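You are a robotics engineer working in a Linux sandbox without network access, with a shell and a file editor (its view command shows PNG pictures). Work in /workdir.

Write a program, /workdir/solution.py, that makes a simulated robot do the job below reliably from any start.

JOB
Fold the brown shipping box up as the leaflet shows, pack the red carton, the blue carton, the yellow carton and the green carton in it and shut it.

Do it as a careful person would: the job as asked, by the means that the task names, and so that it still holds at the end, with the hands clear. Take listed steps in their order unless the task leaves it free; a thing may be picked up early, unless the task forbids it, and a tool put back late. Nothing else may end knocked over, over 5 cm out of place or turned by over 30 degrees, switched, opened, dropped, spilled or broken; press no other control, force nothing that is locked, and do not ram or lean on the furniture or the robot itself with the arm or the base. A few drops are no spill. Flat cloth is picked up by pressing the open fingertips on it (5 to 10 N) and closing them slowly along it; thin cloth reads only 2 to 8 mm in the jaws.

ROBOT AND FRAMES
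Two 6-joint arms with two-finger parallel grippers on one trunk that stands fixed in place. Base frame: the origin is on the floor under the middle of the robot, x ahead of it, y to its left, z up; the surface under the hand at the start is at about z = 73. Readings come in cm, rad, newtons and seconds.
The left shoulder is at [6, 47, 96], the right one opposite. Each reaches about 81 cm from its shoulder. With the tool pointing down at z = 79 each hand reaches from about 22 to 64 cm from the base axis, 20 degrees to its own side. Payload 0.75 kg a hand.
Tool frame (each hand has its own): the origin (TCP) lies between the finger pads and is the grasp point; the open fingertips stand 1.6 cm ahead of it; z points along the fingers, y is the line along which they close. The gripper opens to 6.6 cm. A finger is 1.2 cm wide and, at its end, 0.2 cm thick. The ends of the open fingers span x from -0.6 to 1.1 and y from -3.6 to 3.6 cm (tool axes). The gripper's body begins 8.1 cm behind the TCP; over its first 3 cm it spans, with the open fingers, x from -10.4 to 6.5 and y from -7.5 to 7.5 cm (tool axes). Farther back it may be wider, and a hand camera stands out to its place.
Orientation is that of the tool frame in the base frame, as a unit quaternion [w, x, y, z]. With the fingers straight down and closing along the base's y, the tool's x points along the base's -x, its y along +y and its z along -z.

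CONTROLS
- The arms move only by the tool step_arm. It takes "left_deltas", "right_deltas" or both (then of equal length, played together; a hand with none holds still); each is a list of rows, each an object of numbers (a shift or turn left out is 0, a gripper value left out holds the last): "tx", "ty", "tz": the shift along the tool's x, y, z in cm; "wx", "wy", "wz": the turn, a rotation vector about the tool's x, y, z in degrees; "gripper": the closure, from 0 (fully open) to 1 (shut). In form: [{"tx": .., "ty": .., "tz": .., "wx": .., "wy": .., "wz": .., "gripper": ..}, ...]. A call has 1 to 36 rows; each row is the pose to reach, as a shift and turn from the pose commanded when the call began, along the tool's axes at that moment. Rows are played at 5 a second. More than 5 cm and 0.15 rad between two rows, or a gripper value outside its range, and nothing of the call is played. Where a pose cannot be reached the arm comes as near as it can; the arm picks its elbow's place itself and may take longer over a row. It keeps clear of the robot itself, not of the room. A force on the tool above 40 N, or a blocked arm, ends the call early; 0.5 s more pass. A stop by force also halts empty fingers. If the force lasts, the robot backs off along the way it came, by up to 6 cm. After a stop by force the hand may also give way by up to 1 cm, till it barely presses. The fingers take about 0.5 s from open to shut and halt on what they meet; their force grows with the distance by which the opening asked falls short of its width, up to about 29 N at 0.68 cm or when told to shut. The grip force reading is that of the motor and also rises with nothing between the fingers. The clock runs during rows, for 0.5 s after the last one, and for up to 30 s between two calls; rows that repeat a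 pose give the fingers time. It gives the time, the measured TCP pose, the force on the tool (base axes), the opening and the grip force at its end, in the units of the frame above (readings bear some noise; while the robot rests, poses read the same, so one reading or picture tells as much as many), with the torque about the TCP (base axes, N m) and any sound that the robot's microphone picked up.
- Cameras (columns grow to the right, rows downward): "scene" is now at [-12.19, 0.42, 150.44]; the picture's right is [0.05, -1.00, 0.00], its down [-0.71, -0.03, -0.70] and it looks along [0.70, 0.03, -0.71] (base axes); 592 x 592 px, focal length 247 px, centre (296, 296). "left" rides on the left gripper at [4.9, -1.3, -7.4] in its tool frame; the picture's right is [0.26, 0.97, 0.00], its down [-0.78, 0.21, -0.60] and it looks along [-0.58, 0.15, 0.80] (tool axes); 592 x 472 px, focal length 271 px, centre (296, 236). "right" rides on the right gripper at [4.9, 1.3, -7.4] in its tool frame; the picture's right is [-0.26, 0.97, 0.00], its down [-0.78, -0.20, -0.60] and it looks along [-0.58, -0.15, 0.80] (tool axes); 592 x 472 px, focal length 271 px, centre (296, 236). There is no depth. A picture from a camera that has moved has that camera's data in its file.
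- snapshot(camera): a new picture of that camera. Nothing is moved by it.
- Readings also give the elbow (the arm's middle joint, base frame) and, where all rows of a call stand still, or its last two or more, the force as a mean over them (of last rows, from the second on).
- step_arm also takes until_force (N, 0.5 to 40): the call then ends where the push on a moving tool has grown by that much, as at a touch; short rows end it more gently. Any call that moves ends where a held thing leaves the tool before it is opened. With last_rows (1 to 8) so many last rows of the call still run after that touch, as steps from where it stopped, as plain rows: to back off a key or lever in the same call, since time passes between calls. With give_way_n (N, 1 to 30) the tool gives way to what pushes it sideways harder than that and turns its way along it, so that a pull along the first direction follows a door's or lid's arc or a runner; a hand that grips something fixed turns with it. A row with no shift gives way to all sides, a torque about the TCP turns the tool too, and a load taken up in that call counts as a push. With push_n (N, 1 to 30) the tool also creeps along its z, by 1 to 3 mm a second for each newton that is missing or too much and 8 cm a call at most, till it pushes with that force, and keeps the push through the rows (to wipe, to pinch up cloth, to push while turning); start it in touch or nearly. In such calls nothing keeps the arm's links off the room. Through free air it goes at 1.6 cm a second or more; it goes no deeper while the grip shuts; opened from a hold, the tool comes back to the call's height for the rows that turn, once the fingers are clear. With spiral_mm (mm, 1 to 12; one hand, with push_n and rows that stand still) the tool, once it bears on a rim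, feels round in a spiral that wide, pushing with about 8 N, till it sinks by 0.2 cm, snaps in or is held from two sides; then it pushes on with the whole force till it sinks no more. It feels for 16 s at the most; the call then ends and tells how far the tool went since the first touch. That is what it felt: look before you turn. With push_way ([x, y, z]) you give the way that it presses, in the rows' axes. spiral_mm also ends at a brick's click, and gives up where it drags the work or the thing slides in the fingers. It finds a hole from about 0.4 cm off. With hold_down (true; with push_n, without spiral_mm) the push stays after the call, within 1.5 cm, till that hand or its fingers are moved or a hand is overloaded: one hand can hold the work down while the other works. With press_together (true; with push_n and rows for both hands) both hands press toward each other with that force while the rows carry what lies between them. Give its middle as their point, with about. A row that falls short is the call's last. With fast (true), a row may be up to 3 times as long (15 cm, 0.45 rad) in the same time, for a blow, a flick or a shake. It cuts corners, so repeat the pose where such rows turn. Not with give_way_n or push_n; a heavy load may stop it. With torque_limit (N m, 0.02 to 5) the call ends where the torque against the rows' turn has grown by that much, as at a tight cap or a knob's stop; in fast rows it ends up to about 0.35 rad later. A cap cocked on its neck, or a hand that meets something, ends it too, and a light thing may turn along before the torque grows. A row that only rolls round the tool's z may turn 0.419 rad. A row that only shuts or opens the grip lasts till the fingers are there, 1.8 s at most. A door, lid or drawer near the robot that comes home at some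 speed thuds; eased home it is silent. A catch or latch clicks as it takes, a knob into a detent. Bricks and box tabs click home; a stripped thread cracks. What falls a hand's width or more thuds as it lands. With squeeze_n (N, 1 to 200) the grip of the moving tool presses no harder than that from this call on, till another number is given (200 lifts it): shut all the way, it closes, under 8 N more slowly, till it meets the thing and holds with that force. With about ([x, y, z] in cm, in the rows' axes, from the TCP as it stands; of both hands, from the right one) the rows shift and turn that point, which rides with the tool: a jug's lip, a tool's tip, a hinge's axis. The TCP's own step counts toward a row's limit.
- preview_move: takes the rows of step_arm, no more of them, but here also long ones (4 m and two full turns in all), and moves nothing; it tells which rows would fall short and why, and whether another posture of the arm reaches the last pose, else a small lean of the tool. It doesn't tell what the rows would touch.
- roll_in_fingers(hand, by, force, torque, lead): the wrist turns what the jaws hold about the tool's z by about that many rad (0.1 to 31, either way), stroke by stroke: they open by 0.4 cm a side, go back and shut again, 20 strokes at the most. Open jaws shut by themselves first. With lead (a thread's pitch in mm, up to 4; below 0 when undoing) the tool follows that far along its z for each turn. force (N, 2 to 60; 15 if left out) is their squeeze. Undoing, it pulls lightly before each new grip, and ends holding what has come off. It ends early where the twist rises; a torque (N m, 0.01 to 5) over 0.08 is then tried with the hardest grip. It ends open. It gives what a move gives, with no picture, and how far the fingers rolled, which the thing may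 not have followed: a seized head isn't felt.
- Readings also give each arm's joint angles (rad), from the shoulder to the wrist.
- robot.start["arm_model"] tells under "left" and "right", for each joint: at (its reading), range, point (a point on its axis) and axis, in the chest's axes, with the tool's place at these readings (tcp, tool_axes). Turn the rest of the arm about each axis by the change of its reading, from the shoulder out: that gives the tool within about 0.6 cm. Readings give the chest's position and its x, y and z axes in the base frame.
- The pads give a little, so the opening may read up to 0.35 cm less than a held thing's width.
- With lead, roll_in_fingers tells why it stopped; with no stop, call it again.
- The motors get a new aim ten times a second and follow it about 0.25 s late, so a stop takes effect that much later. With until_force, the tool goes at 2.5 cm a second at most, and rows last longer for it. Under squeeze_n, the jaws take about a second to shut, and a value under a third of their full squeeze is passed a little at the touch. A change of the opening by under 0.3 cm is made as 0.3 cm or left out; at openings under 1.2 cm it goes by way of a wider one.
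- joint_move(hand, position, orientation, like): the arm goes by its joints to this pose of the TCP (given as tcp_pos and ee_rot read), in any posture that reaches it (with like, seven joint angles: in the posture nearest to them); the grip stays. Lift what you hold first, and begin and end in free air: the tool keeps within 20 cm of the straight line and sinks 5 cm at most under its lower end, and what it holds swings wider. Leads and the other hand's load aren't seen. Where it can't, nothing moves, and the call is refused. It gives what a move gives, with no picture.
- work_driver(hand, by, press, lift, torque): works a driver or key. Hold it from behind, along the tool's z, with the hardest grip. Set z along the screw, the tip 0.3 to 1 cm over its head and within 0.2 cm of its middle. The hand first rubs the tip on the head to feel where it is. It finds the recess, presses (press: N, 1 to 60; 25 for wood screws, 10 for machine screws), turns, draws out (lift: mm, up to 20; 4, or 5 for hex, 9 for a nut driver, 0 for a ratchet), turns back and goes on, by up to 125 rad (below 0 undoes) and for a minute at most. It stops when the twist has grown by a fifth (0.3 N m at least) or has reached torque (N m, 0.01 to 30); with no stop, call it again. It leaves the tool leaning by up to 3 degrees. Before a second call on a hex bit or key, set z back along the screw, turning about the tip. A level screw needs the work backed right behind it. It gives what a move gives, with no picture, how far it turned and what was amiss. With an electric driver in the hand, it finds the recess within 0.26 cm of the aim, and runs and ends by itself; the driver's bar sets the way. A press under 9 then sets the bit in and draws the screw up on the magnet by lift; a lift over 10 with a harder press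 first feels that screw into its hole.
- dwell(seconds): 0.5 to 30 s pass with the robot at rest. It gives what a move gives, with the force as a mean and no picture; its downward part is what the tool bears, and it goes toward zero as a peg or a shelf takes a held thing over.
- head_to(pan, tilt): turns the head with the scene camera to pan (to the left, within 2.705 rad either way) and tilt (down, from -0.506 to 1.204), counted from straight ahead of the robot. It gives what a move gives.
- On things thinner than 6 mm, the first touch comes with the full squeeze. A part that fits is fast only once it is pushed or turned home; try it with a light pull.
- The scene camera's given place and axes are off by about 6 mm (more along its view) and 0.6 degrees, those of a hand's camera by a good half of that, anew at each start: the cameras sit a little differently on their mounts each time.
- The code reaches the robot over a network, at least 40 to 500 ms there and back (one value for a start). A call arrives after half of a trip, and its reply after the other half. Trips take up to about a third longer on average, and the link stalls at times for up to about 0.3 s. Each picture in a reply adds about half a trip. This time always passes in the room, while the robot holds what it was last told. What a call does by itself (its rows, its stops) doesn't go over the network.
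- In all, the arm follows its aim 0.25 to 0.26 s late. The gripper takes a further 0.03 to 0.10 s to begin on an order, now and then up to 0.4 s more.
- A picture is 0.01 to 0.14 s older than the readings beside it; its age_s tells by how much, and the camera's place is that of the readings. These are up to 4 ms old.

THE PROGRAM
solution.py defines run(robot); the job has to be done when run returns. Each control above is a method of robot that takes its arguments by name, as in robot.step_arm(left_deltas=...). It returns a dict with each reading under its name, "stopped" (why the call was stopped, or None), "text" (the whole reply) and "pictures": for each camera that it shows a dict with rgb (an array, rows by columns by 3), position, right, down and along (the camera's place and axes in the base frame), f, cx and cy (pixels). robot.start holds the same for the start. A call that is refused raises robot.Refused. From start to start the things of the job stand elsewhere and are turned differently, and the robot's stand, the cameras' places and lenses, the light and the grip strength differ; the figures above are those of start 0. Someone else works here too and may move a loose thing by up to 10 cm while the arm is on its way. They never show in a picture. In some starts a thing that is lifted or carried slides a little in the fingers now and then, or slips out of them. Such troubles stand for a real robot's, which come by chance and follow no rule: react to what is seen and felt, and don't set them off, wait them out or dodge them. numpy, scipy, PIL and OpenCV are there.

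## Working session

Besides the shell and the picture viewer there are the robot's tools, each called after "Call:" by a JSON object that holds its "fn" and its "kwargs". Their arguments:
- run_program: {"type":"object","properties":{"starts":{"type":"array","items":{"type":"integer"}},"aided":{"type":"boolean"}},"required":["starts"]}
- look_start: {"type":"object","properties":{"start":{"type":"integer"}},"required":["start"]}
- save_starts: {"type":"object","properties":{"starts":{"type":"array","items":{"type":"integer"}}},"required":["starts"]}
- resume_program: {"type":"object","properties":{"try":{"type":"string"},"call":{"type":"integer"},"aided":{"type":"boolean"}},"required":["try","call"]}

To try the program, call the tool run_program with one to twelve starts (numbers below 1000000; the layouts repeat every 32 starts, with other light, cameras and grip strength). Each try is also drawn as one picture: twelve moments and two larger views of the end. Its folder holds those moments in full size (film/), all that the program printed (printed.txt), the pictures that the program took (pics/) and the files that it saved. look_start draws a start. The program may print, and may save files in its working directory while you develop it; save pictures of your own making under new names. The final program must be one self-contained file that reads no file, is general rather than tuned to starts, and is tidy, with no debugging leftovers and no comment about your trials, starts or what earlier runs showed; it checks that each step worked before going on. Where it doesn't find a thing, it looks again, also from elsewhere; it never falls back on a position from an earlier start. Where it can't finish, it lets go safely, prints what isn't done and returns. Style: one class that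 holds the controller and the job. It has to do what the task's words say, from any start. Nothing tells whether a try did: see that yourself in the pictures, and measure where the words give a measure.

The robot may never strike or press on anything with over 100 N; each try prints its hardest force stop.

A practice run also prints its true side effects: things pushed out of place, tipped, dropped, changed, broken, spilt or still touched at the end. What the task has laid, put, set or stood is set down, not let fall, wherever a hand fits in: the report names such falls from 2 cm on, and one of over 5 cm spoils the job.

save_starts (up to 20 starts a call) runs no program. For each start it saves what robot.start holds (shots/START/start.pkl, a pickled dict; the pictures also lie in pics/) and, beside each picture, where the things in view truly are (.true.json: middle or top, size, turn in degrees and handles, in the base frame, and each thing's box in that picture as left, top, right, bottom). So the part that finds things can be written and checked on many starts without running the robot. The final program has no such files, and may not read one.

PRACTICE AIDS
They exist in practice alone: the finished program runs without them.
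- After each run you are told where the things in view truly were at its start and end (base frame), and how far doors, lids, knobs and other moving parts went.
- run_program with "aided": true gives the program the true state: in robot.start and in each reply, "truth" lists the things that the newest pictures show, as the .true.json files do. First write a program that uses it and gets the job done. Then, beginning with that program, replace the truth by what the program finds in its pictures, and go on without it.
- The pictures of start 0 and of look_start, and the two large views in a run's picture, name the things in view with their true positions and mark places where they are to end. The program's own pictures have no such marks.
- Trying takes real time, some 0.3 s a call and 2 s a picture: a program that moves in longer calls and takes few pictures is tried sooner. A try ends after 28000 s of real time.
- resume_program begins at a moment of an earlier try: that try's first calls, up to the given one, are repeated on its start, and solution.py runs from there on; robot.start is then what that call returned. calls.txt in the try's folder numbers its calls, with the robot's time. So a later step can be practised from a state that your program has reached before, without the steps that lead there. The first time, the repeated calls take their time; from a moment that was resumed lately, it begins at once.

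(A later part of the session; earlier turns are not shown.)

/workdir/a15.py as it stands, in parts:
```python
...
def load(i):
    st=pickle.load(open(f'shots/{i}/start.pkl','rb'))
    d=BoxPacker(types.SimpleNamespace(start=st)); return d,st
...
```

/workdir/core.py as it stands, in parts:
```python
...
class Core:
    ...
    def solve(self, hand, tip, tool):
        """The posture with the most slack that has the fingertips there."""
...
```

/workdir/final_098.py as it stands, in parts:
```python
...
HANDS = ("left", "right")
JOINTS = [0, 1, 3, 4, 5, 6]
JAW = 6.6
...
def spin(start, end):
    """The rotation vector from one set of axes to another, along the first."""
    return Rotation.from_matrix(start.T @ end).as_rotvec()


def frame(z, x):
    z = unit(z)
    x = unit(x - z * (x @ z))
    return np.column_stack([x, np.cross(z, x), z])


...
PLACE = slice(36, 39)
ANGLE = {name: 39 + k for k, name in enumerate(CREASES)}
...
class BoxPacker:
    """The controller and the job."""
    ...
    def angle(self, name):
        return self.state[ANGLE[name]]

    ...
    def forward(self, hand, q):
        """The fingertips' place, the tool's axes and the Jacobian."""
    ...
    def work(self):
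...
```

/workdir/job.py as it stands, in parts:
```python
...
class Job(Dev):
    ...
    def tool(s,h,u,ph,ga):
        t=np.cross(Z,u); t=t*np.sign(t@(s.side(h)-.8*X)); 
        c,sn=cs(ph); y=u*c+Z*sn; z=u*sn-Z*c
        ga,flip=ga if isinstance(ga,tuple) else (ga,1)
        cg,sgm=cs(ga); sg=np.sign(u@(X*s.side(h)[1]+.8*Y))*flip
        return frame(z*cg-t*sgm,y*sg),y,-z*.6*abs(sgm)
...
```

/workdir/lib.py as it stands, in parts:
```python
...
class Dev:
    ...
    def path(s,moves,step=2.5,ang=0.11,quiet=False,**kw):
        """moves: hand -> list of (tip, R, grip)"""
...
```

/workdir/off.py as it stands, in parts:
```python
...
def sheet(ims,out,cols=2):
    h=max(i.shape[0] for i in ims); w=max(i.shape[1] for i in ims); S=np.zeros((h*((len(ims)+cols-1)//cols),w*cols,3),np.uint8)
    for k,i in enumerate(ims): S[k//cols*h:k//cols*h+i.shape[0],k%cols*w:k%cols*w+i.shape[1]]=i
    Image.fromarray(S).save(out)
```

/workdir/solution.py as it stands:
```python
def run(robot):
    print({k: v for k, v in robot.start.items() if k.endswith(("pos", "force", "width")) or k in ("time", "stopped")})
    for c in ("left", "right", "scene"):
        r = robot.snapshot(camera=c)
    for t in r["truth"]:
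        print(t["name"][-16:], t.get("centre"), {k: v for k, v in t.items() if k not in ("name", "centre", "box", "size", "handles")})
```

View /workdir/v.png

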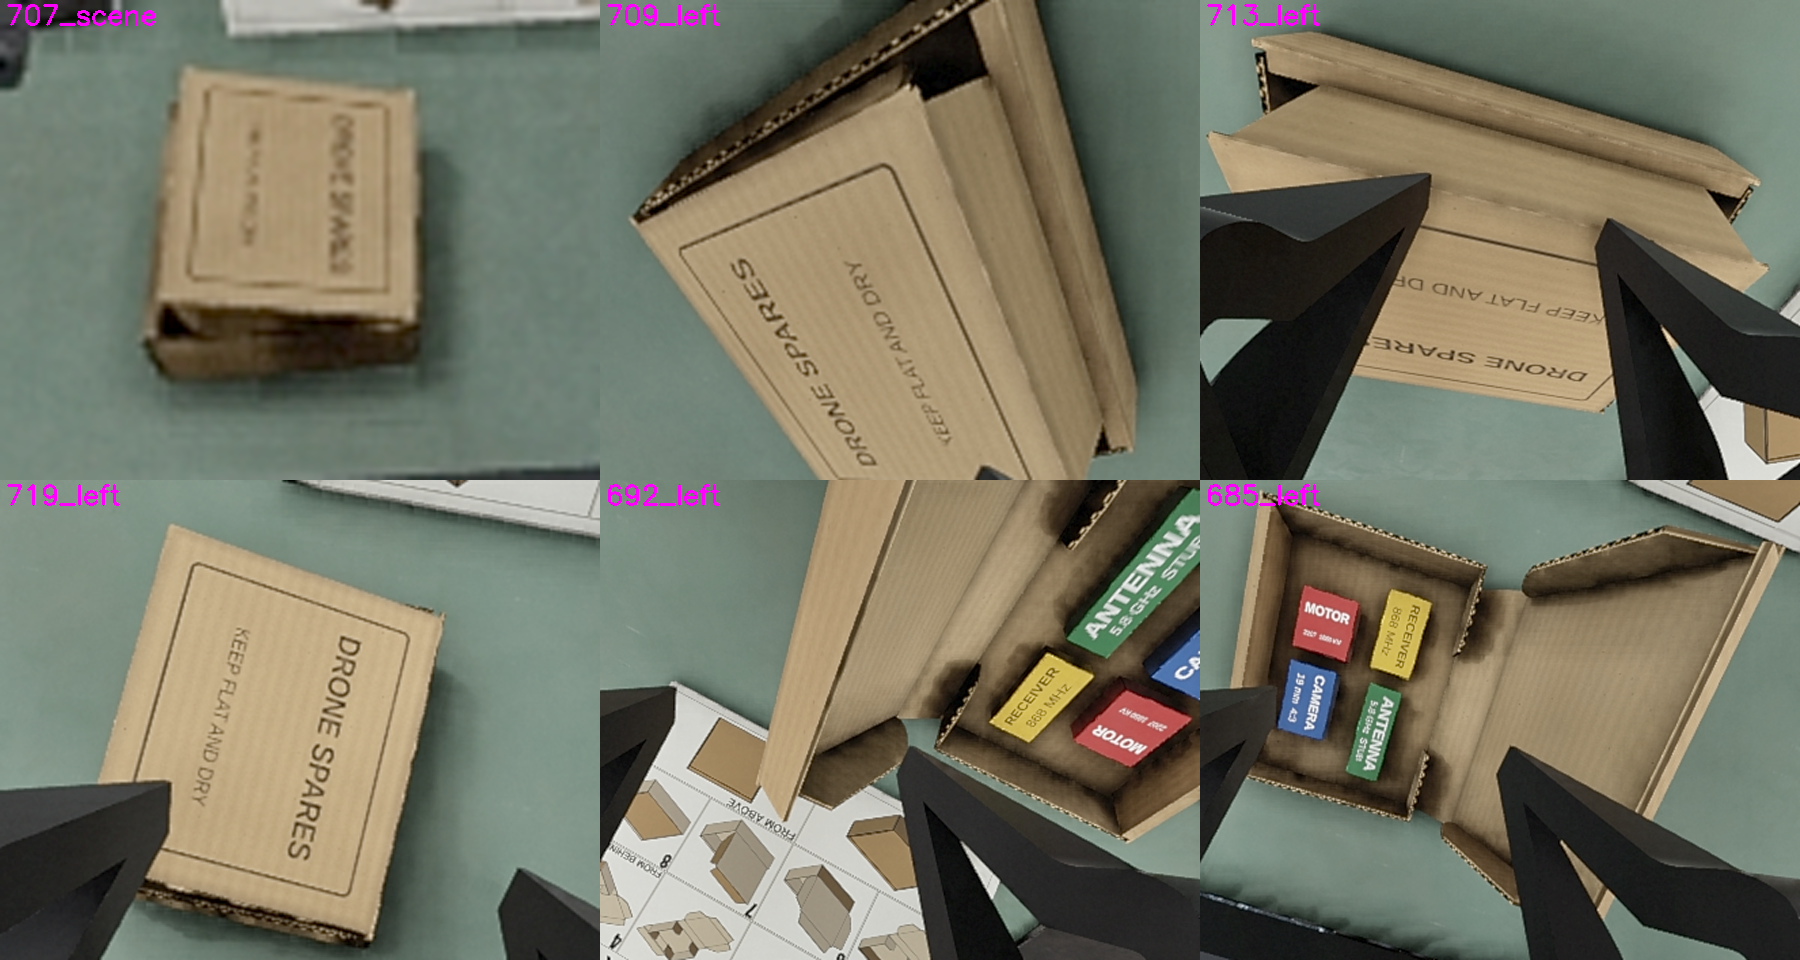

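Call:
{"fn": "resume_program", "kwargs": {"try": "098_start185", "call": 616, "aided": true}}

```text
start 185: the program ran to its end; ended at 1555 s after 3 calls; force stops 0; side effects: none; picture: runs/099_start185/film.png
truly, at the start (base frame, cm): brown shipping box middle [33.3, -10.3, 73.1], turned -167.0 degrees; red carton middle [27.6, 36.7, 74.2], turned 128.0 degrees; brown shipping box inside top [33.4, -10.4, 73.3], turned -167.0 degrees; blue carton middle [40.2, 16.7, 74.2], turned 78.0 degrees; yellow carton middle [27.1, -48.2, 73.9], turned 104.0 degrees; green carton middle [52.6, -44.4, 74.1], turned 17.0 degrees; brown shipping box wall top middle [30.3, 2.7, 73.1], turned to -0.0 degrees (shut 90.0, open 0.0); brown shipping box front wall middle [30.9, 0.0, 73.1], turned to -0.0 degrees (shut 90.0, open 0.0); brown shipping box inner wall middle [29.6, 5.3, 73.1], turned to 0.0 degrees (shut 90.0, open 0.0); brown shipping box left front ear middle [42.6, 3.0, 73.1], turned to -0.0 degrees (shut 90.0, open 0.0); brown shipping box left side middle [45.1, -7.5, 73.1], turned to 0.0 degrees (shut 90.0, open 0.0); brown shipping box lid middle [38.1, -30.3, 73.1], turned to 0.0 degrees (shut 90.0, open 0.0); brown shipping box right lid wing middle [27.4, -33.2, 73.1], turned to 0.0 degrees (shut 90.0, open 0.0); brown shipping box right side middle [21.6, -13.1, 73.1], turned to 0.0 degrees (shut 90.0, open 0.0); brown shipping box back wall middle [35.8, -20.6, 73.1], turned to -0.0 degrees (shut 90.0, open 0.0); brown shipping box lid flap middle [40.3, -39.7, 73.1], turned to 0.0 degrees (shut 90.0, open 0.0)
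truly, at the end (base frame, cm): brown shipping box middle [40.5, 4.2, 73.1], turned -178.0 degrees; red carton middle [43.7, 7.1, 74.5], turned -87.0 degrees; brown shipping box inside top [40.5, 4.0, 73.3], turned -178.0 degrees; blue carton middle [37.6, 7.0, 74.5], turned -178.0 degrees; yellow carton middle [44.9, 1.3, 74.2], turned -178.0 degrees; green carton middle [36.8, 1.0, 74.4], turned -179.0 degrees; brown shipping box lid flap middle [41.2, -11.4, 92.1], turned to 65.8 degrees (shut 90.0, open 0.0); brown shipping box right lid wing middle [32.0, -8.9, 84.5], turned to 95.3 degrees (shut 90.0, open 0.0); brown shipping box lid middle [41.1, -10.2, 83.6], turned to 26.2 degrees (shut 90.0, open 0.0); brown shipping box wall top middle [40.2, 12.0, 78.0], turned to 87.0 degrees (shut 90.0, open 0.0); brown shipping box front wall middle [40.2, 12.4, 75.6], turned to 89.4 degrees (shut 90.0, open 0.0); brown shipping box inner wall middle [40.2, 11.7, 75.6], turned to 92.1 degrees (shut 90.0, open 0.0); brown shipping box left lid wing middle [50.0, -8.2, 84.5], turned to 95.6 degrees (shut 90.0, open 0.0); brown shipping box right back ear middle [33.8, -3.9, 75.6], turned to 90.1 degrees (shut 90.0, open 0.0); brown shipping box right side middle [30.8, 3.8, 75.6], turned to 89.1 degrees (shut 90.0, open 0.0); brown shipping box back wall middle [40.9, -5.7, 74.8], turned to 43.2 degrees (shut 90.0, open 0.0)
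truly, parts that move: brown shipping box wall top turns from 90 (shut) to 0 (open) degrees: -0 at the start, -0 to 97.6 on the way, 87 at the end; brown shipping box front wall turns from 90 (shut) to 0 (open) degrees: -0 at the start, -0.1 to 90.5 on the way, 89.4 at the end; brown shipping box inner wall turns from 90 (shut) to 0 (open) degrees: 0 at the start, 0 to 109 on the way, 92.1 at the end; brown shipping box left front ear turns from 90 (shut) to 0 (open) degrees: -0 at the start, -26.7 to 153 on the way, 89.6 at the end; brown shipping box left side turns from 90 (shut) to 0 (open) degrees: 0 at the start, 0 to 145.9 on the way, 89.1 at the end; brown shipping box lid turns from 90 (shut) to 0 (open) degrees: 0 at the start, -2.1 to 59 on the way, 26.2 at the end; brown shipping box right lid wing turns from 90 (shut) to 0 (open) degrees: 0 at the start, 0 to 170.7 on the way, 95.3 at the end; brown shipping box right side turns from 90 (shut) to 0 (open) degrees: 0 at the start, 0 to 149.7 on the way, 89.1 at the end
{'stopped': None, 'time': 1553.2, 'left_tcp_pos': [30.31, 32.62, 94.02], 'left_contact_force': [2.3, -1.3, -1.0], 'left_gripper_width': 6.6, 'left_finger_force': 0.0, 'right_tcp_pos': [29.79, -32.54, 93.99], 'right_contact_force': [4.6, 2.2, -0.9], 'right_gripper_width': 6.6, 'right_finger_force': 0.0}
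own shipping box [40.5, 4.2, 73.1] {'yaw': -178.0, 'tilt': 0, 'foot_top_z': [73.0, 73.3]}
red carton [43.7, 7.1, 74.5] {'yaw': -87.0, 'tilt': 0, 'foot_top_z': [73.3, 75.7]}
pping box inside None {'top': [40.5, 4.0, 73.3], 'yaw': -178.0}
blue carton [37.6, 7.0, 74.5] {'yaw': -178.0, 'tilt': 0, 'foot_top_z': [73.3, 75.7]}
yellow carton [44.9, 1.3, 74.2] {'yaw': -178.0, 'tilt': 0, 'foot_top_z': [73.3, 75.1]}
green carton [36.8, 1.0, 74.4] {'yaw': -179.0, 'tilt': 0, 'foot_top_z': [73.3, 75.5]}
ing box lid flap [41.2, -11.4, 92.1] {'moves': 'turns', 'axis': [-1.0, -0.04, 0.0], 'pivot': [41.2, -12.8, 90.8], 'now': 65.8, 'shut_open': [90.0, 0.0]}
x right lid wing [32.0, -8.9, 84.5] {'moves': 'turns', 'axis': [-0.01, 0.35, -0.94], 'pivot': [31.9, -10.5, 83.6], 'now': 95.3, 'shut_open': [90.0, 0.0]}
shipping box lid [41.1, -10.2, 83.6] {'moves': 'turns', 'axis': [-1.0, -0.04, 0.0], 'pivot': [41.0, -7.5, 76.4], 'now': 26.2, 'shut_open': [90.0, 0.0]}
ing box wall top [40.2, 12.0, 78.0] {'moves': 'turns', 'axis': [1.0, 0.04, 0.0], 'pivot': [40.2, 12.4, 77.9], 'now': 87.0, 'shut_open': [90.0, 0.0]}
g box front wall [40.2, 12.4, 75.6] {'moves': 'turns', 'axis': [1.0, 0.04, 0.0], 'pivot': [40.2, 12.3, 73.1], 'now': 89.4, 'shut_open': [90.0, 0.0]}
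g box inner wall [40.2, 11.7, 75.6] {'moves': 'turns', 'axis': [1.0, 0.04, 0.0], 'pivot': [40.2, 11.7, 78.0], 'now': 92.1, 'shut_open': [90.0, 0.0]}
ox left lid wing [50.0, -8.2, 84.5] {'moves': 'turns', 'axis': [0.01, -0.35, 0.94], 'pivot': [50.3, -9.8, 83.6], 'now': 95.6, 'shut_open': [90.0, 0.0]}
x right back ear [33.8, -3.9, 75.6] {'moves': 'turns', 'axis': [-0.01, 0.0, 1.0], 'pivot': [31.1, -4.0, 75.6], 'now': 90.1, 'shut_open': [90.0, 0.0]}
g box right side [30.8, 3.8, 75.6] {'moves': 'turns', 'axis': [-0.04, 1.0, 0.0], 'pivot': [30.9, 3.8, 73.1], 'now': 89.1, 'shut_open': [90.0, 0.0]}
ng box back wall [40.9, -5.7, 74.8] {'moves': 'turns', 'axis': [-1.0, -0.04, 0.0], 'pivot': [40.8, -4.0, 73.1], 'now': 43.2, 'shut_open': [90.0, 0.0]}
```

```bash
cd /workdir; cp solution.py probe.py; cp final_098.py solution.py; cat raw.py; sed -n 60,200p wrap.py | cut -c1-260
```

```text
"""Look at pictures of an unaided run by the camera data in their json files."""
from off import *
class Raw(BoxPacker):
    def __init__(s,run):
        s.dir=f'/workdir/runs/{run}/pics/'; s.state=np.zeros(len(FIRST_DOUBT)); s.mirror=1
        s.balance={n:s.white_balance(s.pic('000_'+n)) for n in ('scene','left','right')}
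    def pic(s,f):
        p=json.load(open(s.dir+f+'.json')); p['rgb']=np.array(Image.open(s.dir+f+'.png').convert('RGB')); p['position']=np.array(p['position']); return p
    def shot(s,f):
        cam=f.split('_')[1]; p=s.pic(f); b=s.balance; s.balance={'scene':b[cam]}
        sh=s.develop('scene',p); s.balance=b; sh.name=cam; sh.raw=p['rgb']; return sh
    def view(s,shot,state):
        t=copy.copy(shot); t.name='scene'; return BoxPacker.view(s,t,state)
            s.reading=old
        s.note(o,'|',s.tstr())
        if odd or r.get('stopped'): s.note('  !!',s.n,(r.get('stopped') or '')[:150],odd)
    def play(s,*a,**k): s.mark(); return BoxPacker.play(s,*a,**k)
    def snap(s,*a): s.mark(); return BoxPacker.snap(s,*a)
    def wait(s,*a): s.mark(); return BoxPacker.wait(s,*a)
    def match_box(s,shot,state):
        f=BoxPacker.match_box(s,shot,state); s.note(f'  fit {shot.name} {f.support}/{f.conflict} d{f.state[PLACE]-s.state[PLACE]} dq{abs(f.state[:12]-s.state[:12]).max()*57.3:.2f}'); return f
    def accept(s,f): BoxPacker.accept(s,f); s.note('  ->',s.estr())
    def choose(s,hand,way,options,enough=.2,neighbour=None):
        o=BoxPacker.choose(s,hand,way,options,enough,neighbour)
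        if not isinstance(o,Pose): s.note('  option',o,round(s.room(hand,way(o),neighbour),2))
        return o
    def spot_carton(s,shot,name):
        o,p=BoxPacker.spot_carton(s,shot,name); t=s.truth.get(name+' carton')
        if p is not None: s.note(f'  {name} {o:.2f} {p}',*([f"true {t['centre']} {t['yaw']} t{t['tilt']}"] if t else []))
        return o,p
    def until(s,aim,done,step,*a,**k):
        def step2():
            if s.stop_at and s.stop_at in aim: raise KeyboardInterrupt
            s.note(f'@@ {s.n} {aim} | {s.estr()}')
            try: step()
            except RuntimeError as e: s.note('TROUBLE',e,[f.name for f in traceback.extract_tb(e.__traceback__) if f.name not in('traced','step2')]); s.troubles-=1; print('TROUBLE',s.n,str(e)[:90]); raise (e if s.troubles>0 else KeyboardInterrupt)
        return BoxPacker.until(s,aim,done,step2,*a,**k)
    def calibrate(s):
        if s.n==0: BoxPacker.calibrate(s)
    def stages(s):
        def staged(k,name,f):
            def g():
                s.stage=k
                if s.stop_at and s.stop_at in name: raise KeyboardInterrupt
                s.say(f"== {s.n} {name} t={s.reading['time']:.0f} real {time.time()-s.t0:.0f} | {s.tstr()}"); f()
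            return name,g
        return [staged(k,*st) for k,st in enumerate(BoxPacker.stages(s))][s.stage:]
    def save(s): s.mark(); pickle.dump(dict(marks=s.marks,out=s.out),open('marks.pkl','wb'))
def trace(name):
    f=getattr(BoxPacker,name)
    def traced(s,*a,**k):
        s.note('>',name,*[x for x in a if isinstance(x,(str,int,float,np.ndarray))]); s.depth+=1
        try: return f(s,*a,**k)
        finally: s.depth-=1
    setattr(Dev,name,traced)
for name in vars(BoxPacker):
    if name in 'ease_wall survey approach hold_down grip_wall slide drag carry bite pinch start_near_wall start_far_wall twist_ear fork_up crease_front roll_front seat_tabs press_front lift_lid fold_in_air overfold_wing move_carton find_cartons stand_lid_up ga
def run(robot,src=None,stop=None,do=None,budget=3000,troubles=99):
    d=Dev(robot,src); d.stop_at=stop; d.t0=time.time(); d.budget=budget; d.spent={}; d.troubles=troubles
    try: (do or Dev.work)(d)
    except KeyboardInterrupt: pass
    except Exception: d.say(traceback.format_exc())
    finally: d.say(f'end {d.n} real {time.time()-d.t0:.0f} cpu {time.process_time():.0f} {d.spent} | {d.tstr()} | {d.estr()}'); d.save()
```

```bash
cd /workdir; cat > probe.py <<'E'
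def run(robot):
    print({k: v for k, v in robot.start.items() if k.endswith(("pos", "contact_force", "width")) or k in ("time", "stopped")})
    seen = {}
    for c in ("left", "right", "scene"):
        seen.update({t["name"]: t for t in robot.snapshot(camera=c)["truth"]})
    print({n[19:]: t["now"] for n, t in seen.items() if "now" in t})
E
cp probe.py solution.py; sed -n '/# Pictures/,/def solids/p' final.py
```

```text
    # Pictures

    def camera_mount(self, hand):
        picture = self.robot.start["pictures"][hand]
        tip, tool = self.forward(hand, self.joints(hand))[:2]
        return (picture["position"] - tip) @ tool, tool.T @ frame(picture["along"], np.array(picture["right"]))

    @staticmethod
    def white_balance(picture):
        """Gains that give the table, the least red of the large surfaces in view, its usual green."""
        table = np.array([(x, y, TABLE) for x in range(28, 58) for y in range(-45, 46)]) - picture["position"]
        local = table @ np.column_stack([picture["right"], picture["down"], picture["along"]])
        centre = np.array([picture["cx"], picture["cy"]])
        pixels = local[:, :2] / np.maximum(local[:, 2:], 1) * picture["f"]
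        columns, rows = (pixels[(abs(pixels) < centre - 1).all(1)] + centre).astype(int).T
        colours = cv2.blur(picture["rgb"], (5, 5))[rows, columns].astype(float)
        colours = colours[abs(colours.sum(1) - 350) < 200]
        tints = colours / np.maximum(colours[:, 1:2], 1)
        tints = tints[(abs(tints[:, 0] - 0.87) < 0.27) & (tints[:, 0] * tints[:, 2] < 0.88)]
        if len(tints) < 50:
            return np.ones(3)
        return TABLE_COLOUR / np.median(tints[tints[:, 0] < 1.16 * np.percentile(tints[:, 0], 15)], 0)

    def develop(self, name, picture):
        """A picture with what is needed to measure in it.

        Its card image is 1 on card, -1 on the table and 0 where sunlight leaves no colour to tell by.
        """
        raw = cv2.GaussianBlur(picture["rgb"].astype(np.float32), (0, 0), 0.7)
        rgb = (raw + (self.balance[name] - 1) * np.interp(raw, (0, 160, 255), (0, 160, 0))).astype(np.float32)
        (red, green, blue), total = rgb.transpose(2, 0, 1), rgb.sum(2)
        hue = (red - green + np.interp(total, (540, 700), (0, 0.25)) * (red - blue)) / (total + 30)
        card = np.clip(hue * np.interp(total, (480, 600, 680), (20, 45, 100)), -1.3, 1.3).astype(np.float32)
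        card[(card < 0) & (raw[..., 0] > max(212, 0.96 * np.percentile(raw[..., 0], 99.9)))] = 0
        shot = SimpleNamespace(name=name, rgb=rgb, card=card, f=picture["f"],
                               centre=np.array([picture["cx"], picture["cy"]]) - 0.5)
        if name == "scene":
            shot.mount = np.array(picture["position"]), frame(picture["along"], np.array(picture["right"]))
            return shot
        shot.mount, shot.joints, shot.gap = self.mount[name], self.joints(name), self.width(name)
        tip, tool = self.forward(name, shot.joints + self.state[OFFSET[name]])[:2]
        view, fingers = self.view(shot, self.state), np.zeros(total.shape, np.uint8)
        for side in (1, -1):
            pixels = view.project(tip + ((FINGER + shot.gap / 2 * Y) * [1, side, 1]) @ tool.T)
            cv2.fillConvexPoly(fingers, cv2.convexHull(pixels.astype(np.int32)), 1)
        shot.card[cv2.dilate(fingers, np.ones((7, 7))) > 0] = 0
        return shot

    def snap(self, name):
        return self.develop(name, self.ask("snapshot", camera=name)["pictures"][name])

    def view(self, shot, state):
        """Where the camera was, and the twist by which each unknown moves it."""
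        (place, axes), twists = shot.mount, np.zeros((len(state), 6))
        if shot.name in HANDS:
            tip, tool, jacobian = self.forward(shot.name, shot.joints + state[OFFSET[shot.name]])
            place, axes = tip + tool @ place, tool @ axes
            twists[OFFSET[shot.name]] = twist(jacobian[3:].T, tip) + np.hstack([np.zeros((6, 3)), jacobian[:3].T])
        error = state[MOUNT[shot.name]] + state[JITTER]
        place, axes = place + axes @ error[:3], axes @ turn(error[3:])
        twists[MOUNT[shot.name]] = twists[JITTER] = np.vstack([np.hstack([np.zeros((3, 3)), axes.T]),
                                                               twist(axes.T, place)])

        def project(points):
            local = (points - place) @ axes
            return local[..., :2] / np.maximum(local[..., 2:], 0.5) * shot.f + shot.centre

        return SimpleNamespace(place=place, axes=axes, twists=twists, project=project)

    def solids(self, state):
```

Call:
{"fn": "resume_program", "kwargs": {"try": "098_start185", "call": 646, "aided": true}}

```text
start 185: the program ran to its end; ended at 1628 s after 3 calls; force stops 0; side effects: spares parcel lid is still touched; picture: runs/100_start185/film.png
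truly, at the start (base frame, cm): brown shipping box middle [33.3, -10.3, 73.1], turned -167.0 degrees; red carton middle [27.6, 36.7, 74.2], turned 128.0 degrees; brown shipping box inside top [33.4, -10.4, 73.3], turned -167.0 degrees; blue carton middle [40.2, 16.7, 74.2], turned 78.0 degrees; yellow carton middle [27.1, -48.2, 73.9], turned 104.0 degrees; green carton middle [52.6, -44.4, 74.1], turned 17.0 degrees; brown shipping box wall top middle [30.3, 2.7, 73.1], turned to -0.0 degrees (shut 90.0, open 0.0); brown shipping box front wall middle [30.9, 0.0, 73.1], turned to -0.0 degrees (shut 90.0, open 0.0); brown shipping box inner wall middle [29.6, 5.3, 73.1], turned to 0.0 degrees (shut 90.0, open 0.0); brown shipping box left front ear middle [42.6, 3.0, 73.1], turned to -0.0 degrees (shut 90.0, open 0.0); brown shipping box left side middle [45.1, -7.5, 73.1], turned to 0.0 degrees (shut 90.0, open 0.0); brown shipping box lid middle [38.1, -30.3, 73.1], turned to 0.0 degrees (shut 90.0, open 0.0); brown shipping box right lid wing middle [27.4, -33.2, 73.1], turned to 0.0 degrees (shut 90.0, open 0.0); brown shipping box right side middle [21.6, -13.1, 73.1], turned to 0.0 degrees (shut 90.0, open 0.0); brown shipping box back wall middle [35.8, -20.6, 73.1], turned to -0.0 degrees (shut 90.0, open 0.0); brown shipping box lid flap middle [40.3, -39.7, 73.1], turned to 0.0 degrees (shut 90.0, open 0.0)
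truly, at the end (base frame, cm): brown shipping box middle [40.2, 15.4, 73.1], turned -177.0 degrees; brown shipping box lid flap middle [39.9, 22.3, 79.9], turned to 90.9 degrees (shut 90.0, open 0.0); brown shipping box back wall middle [40.6, 7.1, 75.6], turned to 87.7 degrees (shut 90.0, open 0.0); brown shipping box wall top middle [39.9, 23.2, 78.0], turned to 89.4 degrees (shut 90.0, open 0.0); brown shipping box front wall middle [39.8, 23.5, 75.6], turned to 89.4 degrees (shut 90.0, open 0.0); brown shipping box lid middle [40.3, 14.4, 79.9], turned to 77.7 degrees (shut 90.0, open 0.0); brown shipping box right lid wing middle [31.2, 14.8, 78.2], turned to 95.3 degrees (shut 90.0, open 0.0); brown shipping box right side middle [30.5, 14.9, 75.6], turned to 89.2 degrees (shut 90.0, open 0.0); box leaflet middle [70.4, 1.1, 86.3], turned -89.0 degrees; notebook middle [72.0, 40.0, 73.6], turned -81.0 degrees
truly, parts that move: brown shipping box wall top turns from 90 (shut) to 0 (open) degrees: -0 at the start, -0 to 89.4 on the way, 89.4 at the end; brown shipping box front wall turns from 90 (shut) to 0 (open) degrees: -0 at the start, -0 to 89.6 on the way, 89.4 at the end; brown shipping box inner wall turns from 90 (shut) to 0 (open) degrees: 0 at the start, 0 to 93.1 on the way, 89.8 at the end; brown shipping box left front ear turns from 90 (shut) to 0 (open) degrees: -0 at the start, -0 to -0 on the way, -0 at the end; brown shipping box left side turns from 90 (shut) to 0 (open) degrees: 0 at the start, 0 to 89.2 on the way, 89.2 at the end; brown shipping box lid turns from 90 (shut) to 0 (open) degrees: 0 at the start, 0 to 80.3 on the way, 77.7 at the end; brown shipping box right lid wing turns from 90 (shut) to 0 (open) degrees: 0 at the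 start, 0 to 95.3 on the way, 95.3 at the end; brown shipping box right side turns from 90 (shut) to 0 (open) degrees: 0 at the start, 0 to 89.2 on the way, 89.2 at the end
{'stopped': None, 'time': 1626.3, 'left_tcp_pos': [39.59, 20.39, 81.9], 'left_contact_force': [-3.4, -0.3, 6.7], 'left_gripper_width': 6.6, 'right_tcp_pos': [41.16, 4.97, 78.66], 'right_contact_force': [-0.3, -0.3, 0.5], 'right_gripper_width': 4.9}
{'lid flap': 90.9, 'back wall': 87.7, 'wall top': 89.4, 'inner wall': 89.8, 'front wall': 89.4, 'lid': 77.7, 'right lid wing': 95.3, 'left lid wing': 95.6, 'right side': 89.2, 'left side': 89.2}
```

Call:
{"fn": "save_starts", "kwargs": {"starts": [185]}}

```text
shots/185: start.pkl, pics/000_scene.true.json, pics/000_right.true.json, pics/000_left.true.json
```

```bash
cd /workdir; cp final_098.py solution.py
```

```text
(no output)
```

```bash
cd /workdir; cp probe.py solution.py
```

```text
(no output)
```

Call:
{"fn": "resume_program", "kwargs": {"try": "098_start185", "call": 647, "aided": true}}

```text
start 185: the program ran to its end; ended at 1630 s after 3 calls; force stops 0; side effects: spares parcel lid is still touched; picture: runs/102_start185/film.png
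truly, at the start (base frame, cm): brown shipping box middle [33.3, -10.3, 73.1], turned -167.0 degrees; red carton middle [27.6, 36.7, 74.2], turned 128.0 degrees; brown shipping box inside top [33.4, -10.4, 73.3], turned -167.0 degrees; blue carton middle [40.2, 16.7, 74.2], turned 78.0 degrees; yellow carton middle [27.1, -48.2, 73.9], turned 104.0 degrees; green carton middle [52.6, -44.4, 74.1], turned 17.0 degrees; brown shipping box wall top middle [30.3, 2.7, 73.1], turned to -0.0 degrees (shut 90.0, open 0.0); brown shipping box front wall middle [30.9, 0.0, 73.1], turned to -0.0 degrees (shut 90.0, open 0.0); brown shipping box inner wall middle [29.6, 5.3, 73.1], turned to 0.0 degrees (shut 90.0, open 0.0); brown shipping box left front ear middle [42.6, 3.0, 73.1], turned to -0.0 degrees (shut 90.0, open 0.0); brown shipping box left side middle [45.1, -7.5, 73.1], turned to 0.0 degrees (shut 90.0, open 0.0); brown shipping box lid middle [38.1, -30.3, 73.1], turned to 0.0 degrees (shut 90.0, open 0.0); brown shipping box right lid wing middle [27.4, -33.2, 73.1], turned to 0.0 degrees (shut 90.0, open 0.0); brown shipping box right side middle [21.6, -13.1, 73.1], turned to 0.0 degrees (shut 90.0, open 0.0); brown shipping box back wall middle [35.8, -20.6, 73.1], turned to -0.0 degrees (shut 90.0, open 0.0); brown shipping box lid flap middle [40.3, -39.7, 73.1], turned to 0.0 degrees (shut 90.0, open 0.0)
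truly, at the end (base frame, cm): brown shipping box middle [40.4, 15.3, 73.1], turned -177.0 degrees; brown shipping box lid flap middle [40.1, 22.1, 79.8], turned to 88.5 degrees (shut 90.0, open 0.0); brown shipping box back wall middle [40.8, 6.9, 75.6], turned to 85.9 degrees (shut 90.0, open 0.0); brown shipping box wall top middle [40.1, 23.1, 78.0], turned to 90.4 degrees (shut 90.0, open 0.0); brown shipping box lid middle [40.5, 14.2, 79.8], turned to 79.8 degrees (shut 90.0, open 0.0); brown shipping box front wall middle [40.1, 23.4, 75.6], turned to 89.3 degrees (shut 90.0, open 0.0); brown shipping box right lid wing middle [31.4, 14.5, 78.1], turned to 94.8 degrees (shut 90.0, open 0.0); brown shipping box right side middle [30.8, 14.8, 75.6], turned to 89.2 degrees (shut 90.0, open 0.0); box leaflet middle [70.4, 1.1, 86.3], turned -89.0 degrees; notebook middle [72.0, 40.0, 73.6], turned -81.0 degrees
truly, parts that move: brown shipping box wall top turns from 90 (shut) to 0 (open) degrees: -0 at the start, -0 to 90.4 on the way, 90.4 at the end; brown shipping box front wall turns from 90 (shut) to 0 (open) degrees: -0 at the start, -0 to 89.4 on the way, 89.3 at the end; brown shipping box inner wall turns from 90 (shut) to 0 (open) degrees: 0 at the start, 0 to 89.8 on the way, 88.9 at the end; brown shipping box left front ear turns from 90 (shut) to 0 (open) degrees: -0 at the start, -0 to -0 on the way, -0 at the end; brown shipping box left side turns from 90 (shut) to 0 (open) degrees: 0 at the start, 0 to 89.2 on the way, 89.2 at the end; brown shipping box lid turns from 90 (shut) to 0 (open) degrees: 0 at the start, 0 to 79.8 on the way, 79.8 at the end; brown shipping box right lid wing turns from 90 (shut) to 0 (open) degrees: 0 at the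 start, 0 to 95.3 on the way, 94.8 at the end; brown shipping box right side turns from 90 (shut) to 0 (open) degrees: 0 at the start, 0 to 89.2 on the way, 89.2 at the end
{'stopped': None, 'time': 1628.5, 'left_tcp_pos': [39.89, 19.87, 82.35], 'left_contact_force': [-13.2, 7.6, 32.9], 'left_gripper_width': 6.55, 'right_tcp_pos': [41.17, 4.96, 78.63], 'right_contact_force': [0.4, -0.5, 1.3], 'right_gripper_width': 4.9}
{'lid flap': 88.5, 'back wall': 85.9, 'wall top': 90.3, 'lid': 79.8, 'front wall': 89.3, 'right lid wing': 94.9, 'right side': 89.2}
```

```bash
cd /workdir; cp final_098.py solution.py; python3 - <<'E'
from off import *
import glob
ims=[]
for f in sorted(glob.glob('runs/100_start185/pics/*.png'))+sorted(glob.glob('runs/101_start185/pics/*.png')):
    im=np.array(Image.open(f).convert('RGB'))
    if 'scene' in f: im=cv2.resize(im[230:350,170:320],(592,472))
    im=(255*(im[:472,:592]/255)**.7).astype(np.uint8); cv2.putText(im,f[5:8]+f[-14:-4],(5,24),0,.9,(255,0,255),2); ims.append(im)
sheet(ims,'v.png',3)
E
```

```text
(no output)
```

View /workdir/v.png

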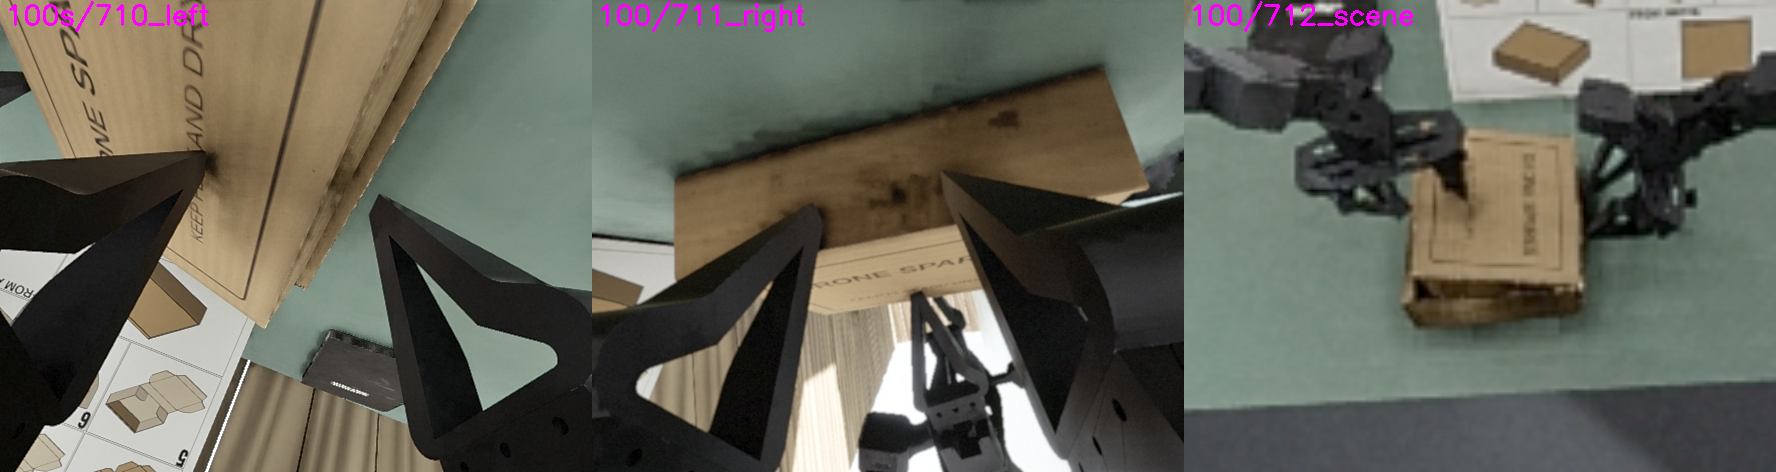

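```bash
cd /workdir; cat > replay.py <<'E'
"""Replays an unaided run offline from its pictures; saves the program's state at each picture."""
import sys,glob,os,pickle,json,copy,numpy as np
from PIL import Image
from final_098 import *
np.set_printoptions(precision=2,suppress=True,linewidth=190)
class Done(BaseException): pass
class Fake:
    class Refused(Exception): pass
    held=0
    def __init__(s,n,run,last):
        s.start=pickle.load(open(f'/workdir/shots/{n}/start.pkl','rb')); s.r=dict(s.start); s.n=0; s.last=last
        s.files=[f for f in sorted(glob.glob(f'/workdir/runs/{run}/pics/*.png'),key=lambda f:int(os.path.basename(f).split('_')[0]))][3:]
    def step_arm(s,**k):
        s.n+=1; d=s.d; s.r=dict(s.r)
        for h in HANDS:
            rows=k.get(h+'_deltas')
            if not rows: continue
            q=np.zeros(7); q[JOINTS]=d.aim[h]; s.r[h+'_joint angles']=q
            s.r[h+'_gripper_width']=max(s.held,JAW*(1-rows[-1]['gripper']))
        s.r['stopped']=None; s.r['text']='heard: click'; s.r['left_finger_force']=s.r['right_finger_force']=9
        return s.r
    def dwell(s,seconds): s.n+=1; return s.r
    def joint_move(s,**k): s.n+=1; return s.r
    def snapshot(s,camera):
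        s.n+=1; d=s.d; f=s.files.pop(0); name=os.path.basename(f)[:-4]
        d.marks[name]=copy.deepcopy({k:v for k,v in d.__dict__.items() if k not in('robot','marks','reading')})
        if int(name.split('_')[0])>s.last: raise Done
        assert camera in name,(camera,name)
        p=json.load(open(f[:-4]+'.json')); p['rgb']=np.array(Image.open(f).convert('RGB')); p['position']=np.array(p['position'])
        if camera in HANDS:
            place,axes=d.mount[camera]; tool=frame(p['along'],np.array(p['right']))@axes.T
            q=d.aim[camera].copy()
            for _ in range(20):
                tip,t,J=d.forward(camera,q); q=q+np.linalg.solve(J,np.r_[p['position']-tool@place-tip,t@spin(t,tool)])
            d.dev=abs(q-d.aim[camera]).max()
            if d.dev>.06: print('far from aim',name,d.dev)
            Q=np.zeros(7); Q[JOINTS]=q; d.reading[camera+'_joint angles']=Q
        if int(name.split('_')[0])>s.last-60: print(s.n,name,d.state[PLACE],{k:round(d.angle(k)) for k in('back','lid','flap')})
        return dict(pictures={camera:p},text='')
class Re(BoxPacker):
    def roll_front(s):
        s.robot.held=.9
        try: return BoxPacker.roll_front(s)
        finally: s.robot.held=0
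    def go(s,hand,*way,**o):
        if o.get('squeeze_n')==16: s.robot.held=4
        if o.get('squeeze_n')==200: s.robot.held=0
        BoxPacker.go(s,hand,*way,**o)
if __name__=='__main__':
    r=Fake(int(sys.argv[1]),sys.argv[2],int(sys.argv[3])); d=Re(r); r.d=d; d.marks={}
    try: d.work()
    except Done: pass
    finally: pickle.dump(d.marks,open(f'marks_{sys.argv[1]}.pkl','wb')); print(list(d.marks)[-1],d.state[:12]*57.3)
E
timeout 550 python3 replay.py 185 098_start185 730 2>&1 | tail -40
```

```text
652 713_left [ 39.71  15.01 181.16] {'back': 96, 'lid': 72, 'flap': 61}
717_scene [-1.03  0.23  0.22  2.32  1.03 -4.06  1.61 -0.26  0.92 -2.88 -1.63  2.19]
Traceback (most recent call last):
  File "/workdir/replay.py", line 51, in <module>
    try: d.work()
         ~~~~~~^^
  File "/workdir/final_098.py", line 1791, in work
    self.until(name, lambda: finished, lambda: finished.append(stage()), tries=2)
    ~~~~~~~~~~^^^^^^^^^^^^^^^^^^^^^^^^^^^^^^^^^^^^^^^^^^^^^^^^^^^^^^^^^^^^^^^^^^^
  File "/workdir/final_098.py", line 1023, in until
    step()
    ~~~~^^
  File "/workdir/final_098.py", line 1791, in <lambda>
    self.until(name, lambda: finished, lambda: finished.append(stage()), tries=2)
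                                                               ~~~~~^^
  File "/workdir/final_098.py", line 1775, in shut
    self.until("shutting the lid", lambda: self.slope() > 174,
    ~~~~~~~~~~^^^^^^^^^^^^^^^^^^^^^^^^^^^^^^^^^^^^^^^^^^^^^^^^
  File "/workdir/final_098.py", line 1023, in until
    step()
    ~~~~^^
  File "/workdir/final_098.py", line 1776, in <lambda>
    lambda: self.stand_lid_up() if self.slope() < 52 else self.tuck_lid(), "back", "lid", tries=6)
                                                          ~~~~~~~~~~~~~^^
  File "/workdir/final_098.py", line 1733, in tuck_lid
    style = self.approach(self.fore, way, styles(0, 12))
  File "/workdir/final_098.py", line 885, in approach
    fit = self.match_box(self.snap(camera), self.state.copy())
                         ~~~~~~~~~^^^^^^^^
  File "/workdir/final_098.py", line 608, in snap
    return self.develop(name, self.ask("snapshot", camera=name)["pictures"][name])
                              ~~~~~~~~^^^^^^^^^^^^^^^^^^^^^^^^^
  File "/workdir/final_098.py", line 271, in ask
    reply = getattr(self.robot, control)(**arguments)
  File "/workdir/replay.py", line 28, in snapshot
    assert camera in name,(camera,name)
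           ^^^^^^^^^^^^^^
AssertionError: ('left', '717_scene')
```

```bash
cd /workdir; python3 - <<'E'
import pickle,numpy as np
from final_098 import *
np.set_printoptions(precision=2,suppress=True,linewidth=190)
m=pickle.load(open('marks_185.pkl','rb'))
for k in list(m)[-14:]:
    s=m[k]['state']; print(k,s[PLACE],{n:round(s[ANGLE[n]],1) for n in('back','lid','flap','near wing','far wing')},s[:6]*57.3)
E
for r in 080 081 082 083 084 085 086 087; do for d in runs/${r}_start*; do [ -f $d/log.txt ] && grep -A28 '> tuck_lid' $d/log.txt | grep -E '^ *#' | tail -9 | cut -c1-110,170-290 | sed -E 's/(nW|fW|nfe|ffe|nbe|fbe|fr|top|in|nwg|fwg)=[-0-9?]+ ?//g' > /tmp/t_$(basename $d).txt; done; done; wc -l /tmp/t_0* | head -30
```

```text
643_left [ 38.01   0.76 180.56] {'back': np.float64(1.5), 'lid': np.float64(0.6), 'flap': np.float64(66.7), 'near wing': np.float64(95.3), 'far wing': np.float64(96.6)} [-1.05  0.27  0.2   2.33  1.   -4.05]
649_right [ 40.   4. 182.] {'back': np.float64(1.5), 'lid': np.float64(0.6), 'flap': np.float64(66.6), 'near wing': np.float64(95.2), 'far wing': np.float64(96.6)} [-1.05  0.27  0.2   2.33  1.   -4.05]
652_right [ 39.65   4.05 182.04] {'back': np.float64(4.2), 'lid': np.float64(-1.0), 'flap': np.float64(67.8), 'near wing': np.float64(95.3), 'far wing': np.float64(95.8)} [-1.05  0.27  0.2   2.33  1.   -4.05]
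660_left [ 39.57   3.86 181.94] {'back': np.float64(28.0), 'lid': np.float64(-0.3), 'flap': np.float64(68.3), 'near wing': np.float64(95.3), 'far wing': np.float64(95.4)} [-1.05  0.26  0.21  2.33  1.   -4.05]
671_scene [ 39.85   4.24 182.34] {'back': np.float64(50.0), 'lid': np.float64(36.0), 'flap': np.float64(67.8), 'near wing': np.float64(95.2), 'far wing': np.float64(94.6)} [-1.03  0.26  0.2   2.33  1.03 -4.04]
673_left [ 40.02   4.19 182.97] {'back': np.float64(36.3), 'lid': np.float64(34.3), 'flap': np.float64(32.8), 'near wing': np.float64(95.2), 'far wing': np.float64(94.6)} [-1.03  0.26  0.2   2.33  1.03 -4.04]
676_left [ 40.16   4.22 182.83] {'back': np.float64(37.5), 'lid': np.float64(33.1), 'flap': np.float64(63.8), 'near wing': np.float64(95.2), 'far wing': np.float64(94.7)} [-1.03  0.27  0.18  2.33  1.03 -4.05]
685_left [ 39.7  14.7 183. ] {'back': np.float64(37.6), 'lid': np.float64(33.0), 'flap': np.float64(63.8), 'near wing': np.float64(95.2), 'far wing': np.float64(94.7)} [-1.03  0.26  0.18  2.33  1.03 -4.04]
688_left [ 39.76  14.86 183.15] {'back': np.float64(39.1), 'lid': np.float64(29.5), 'flap': np.float64(65.7), 'near wing': np.float64(95.9), 'far wing': np.float64(93.9)} [-1.03  0.26  0.18  2.33  1.03 -4.04]
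692_left [ 39.74  14.95 183.01] {'back': np.float64(39.1), 'lid': np.float64(29.5), 'flap': np.float64(65.7), 'near wing': np.float64(96.0), 'far wing': np.float64(93.9)} [-1.03  0.26  0.18  2.33  1.03 -4.04]
707_scene [ 39.69  14.83 183.02] {'back': np.float64(89.0), 'lid': np.float64(89.0), 'flap': np.float64(89.0), 'near wing': np.float64(96.0), 'far wing': np.float64(93.9)} [-1.03  0.26  0.18  2.33  1.04 -4.06]
709_left [ 39.55  15.   180.56] {'back': np.float64(94.8), 'lid': np.float64(71.3), 'flap': np.float64(88.8), 'near wing': np.float64(96.0), 'far wing': np.float64(93.9)} [-1.03  0.26  0.17  2.32  1.03 -4.06]
713_left [ 39.71  15.01 181.16] {'back': np.float64(95.9), 'lid': np.float64(71.8), 'flap': np.float64(60.9), 'near wing': np.float64(96.0), 'far wing': np.float64(93.9)} [-1.03  0.25  0.2   2.32  1.03 -4.06]
717_scene [ 39.62  14.97 181.37] {'back': np.float64(96.2), 'lid': np.float64(71.4), 'flap': np.float64(62.4), 'near wing': np.float64(95.9), 'far wing': np.float64(93.8)} [-1.03  0.23  0.22  2.32  1.03 -4.06]
    9 /tmp/t_080_start25.txt
    0 /tmp/t_081_start0.txt
    0 /tmp/t_081_start12.txt
    0 /tmp/t_081_start16.txt
    0 /tmp/t_081_start2.txt
    0 /tmp/t_081_start25.txt
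    9 /tmp/t_081_start7.txt
    0 /tmp/t_082_start0.txt
    0 /tmp/t_083_start33.txt
    9 /tmp/t_083_start35.txt
    9 /tmp/t_083_start36.txt
    9 /tmp/t_083_start37.txt
    9 /tmp/t_083_start38.txt
    9 /tmp/t_083_start40.txt
    9 /tmp/t_083_start41.txt
    9 /tmp/t_083_start42.txt
    0 /tmp/t_083_start50.txt
    9 /tmp/t_083_start53.txt
    9 /tmp/t_083_start58.txt
    9 /tmp/t_083_start62.txt
    0 /tmp/t_087_start0.txt
  108 total
```

```bash
cd /workdir; for r in 083_start35 083_start37 083_start41 083_start53 083_start58 083_start62 083_start42; do echo $r; grep -A60 '> tuck_lid' runs/$r/log.txt | grep -E '^ *#' | grep -B3 -A3 -E 'L[0-9]+ .* R[0-9]+ .*flap=1' | head -7 | tail -6| sed -E 's/(nW|fW|nfe|ffe|nbe|fbe|fr|top|in|nwg|fwg)=[-0-9?]+ ?//g; s/ +/ /g; s/ w[0-9.]+\/[0-9]+//g; s/R[0-9]+ \[[^]]*\] e\[[^]]*\]/R/' | cut -c1-170; done
```

```text
083_start35
083_start37
083_start41
 #660 R F[4. 4. 2.] | [ 40.1 14.8 183. ] t0 bk=90 lid=66 flap=70 
 #661 L2 [ 0.08 -5.36 9.06] e[ 0.08 -0.04 0.08] F[ 4. -5. 2.] | [ 40. 14.9 183. ] t0 bk=90 lid=67 flap=70 
 #662 L6 [ 0.02 -4.24 8.78] e[0.02 0.15 0.26] F[-3. 1. -1.] R F[4. 6. 2.] | [ 40.1 14.5 183. ] t0 bk=87 lid=73 flap=101 
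 #663 L6 [-0.06 -4.7 6.52] e[-0.06 0.12 0.22] F[-0. -0. 2.] | [ 40.1 14.5 183. ] t0 bk=87 lid=82 flap=104 
 #664 L3 [ 0.3 -6.17 6.33] e[ 0.3 0.03 -0.16] F[ 2. -3. 2.] R F[2. 2. 2.] | [ 39.9 15.3 182. ] t0 bk=87 lid=82 flap=93 
 #665 L7 [ 0.5 -6.89 4.38] e[ 0.5 -0.43 -0.67] F[ 3. -4. 6.] | [ 39.9 15.3 182. ] t0 bk=90 lid=92 flap=88 
083_start53
 #836 R F[5. 5. 2.] | [ 39.6 14.3 183. ] t0 bk=90 lid=65 flap=65 
 #837 L2 [-0.03 -5.37 9.13] e[-0.03 -0.04 0.16] F[ 3. -4. 1.] | [ 39.7 14.3 183. ] t0 bk=89 lid=69 flap=65 
 #838 L6 [-0.09 -4.2 8.7 ] e[-0.09 0.19 0.17] F[-3. 2. 0.] R F[5. 7. 2.] | [ 39.7 14.1 183. ] t0 bk=87 lid=73 flap=105 
 #839 L6 [-0.01 -4.65 6.52] e[-0.01 0.17 0.22] F[-1. -2. 3.] | [ 39.7 14.1 183. ] t0 bk=87 lid=82 flap=106 
 #840 L3 [ 0.14 -6.07 6.42] e[ 0.14 0.13 -0.07] F[ 4. -3. 2.] R F[3. 2. 2.] | [ 39.5 14.8 183. ] t0 bk=87 lid=82 flap=92 
 #841 L7 [ 0.47 -6.79 4.4 ] e[ 0.47 -0.34 -0.64] F[ 3. -4. 6.] | [ 39.5 14.8 183. ] t0 bk=90 lid=93 flap=87 
083_start58
 #653 R F[5. 4. 2.] | [ 39.6 15.1 183. ] t0 bk=90 lid=66 flap=70 
 #654 L2 [-0.17 -5.29 9.01] e[-0.17 0.04 0.03] F[ 3. -4. 2.] | [ 39.6 15.1 183. ] t0 bk=90 lid=67 flap=70 
 #655 L6 [-0.21 -4.17 8.79] e[-0.21 0.22 0.26] F[-4. 0. -0.] R F[4. 6. 2.] | [ 39.6 14.8 183. ] t0 bk=86 lid=73 flap=105 
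 #656 L6 [-0.03 -4.6 6.37] e[-0.03 0.21 0.07] F[-2. -2. 2.] | [ 39.6 14.7 183. ] t0 bk=87 lid=82 flap=107 
 #657 L3 [ 0.16 -6.06 6.26] e[ 0.16 0.14 -0.23] F[ 4. -2. 2.] R F[2. 2. 2.] | [ 39.4 15.3 182. ] t0 bk=88 lid=82 flap=94 
 #658 L7 [ 0.41 -6.66 4.39] e[ 0.41 -0.21 -0.65] F[ 3. -4. 6.] | [ 39.4 15.3 182. ] t0 bk=90 lid=92 flap=88 
083_start62
 #672 R F[4. 4. 2.] | [ 39.6 14.9 182. ] t0 bk=90 lid=66 flap=65 
 #673 L2 [-0.01 -5.48 8.95] e[-0.01 -0.15 -0.02] F[ 4. -5. 2.] | [ 39.6 15. 182. ] t0 bk=90 lid=68 flap=66 
 #674 L6 [-0.2 -4.23 8.66] e[-0.2 0.16 0.14] F[-3. 1. -0.] R F[6. 8. 3.] | [ 39.7 14.4 182. ] t0 bk=88 lid=71 flap=100 
 #675 L6 [-0.18 -4.66 6.56] e[-0.18 0.16 0.26] F[-2. -1. 3.] | [ 39.7 14.4 182. ] t0 bk=89 lid=80 flap=102 
 #676 L3 [ 0.08 -6.14 6.16] e[ 0.08 0.06 -0.33] F[ 3. -2. 2.] R F[2. 1. 1.] | [ 39.5 15.2 182. ] t0 bk=88 lid=82 flap=94 
 #677 L7 [ 0.44 -6.94 4.36] e[ 0.44 -0.49 -0.68] F[ 3. -3. 6.] | [ 39.5 15.2 182. ] t0 bk=90 lid=93 flap=88 
083_start42
```

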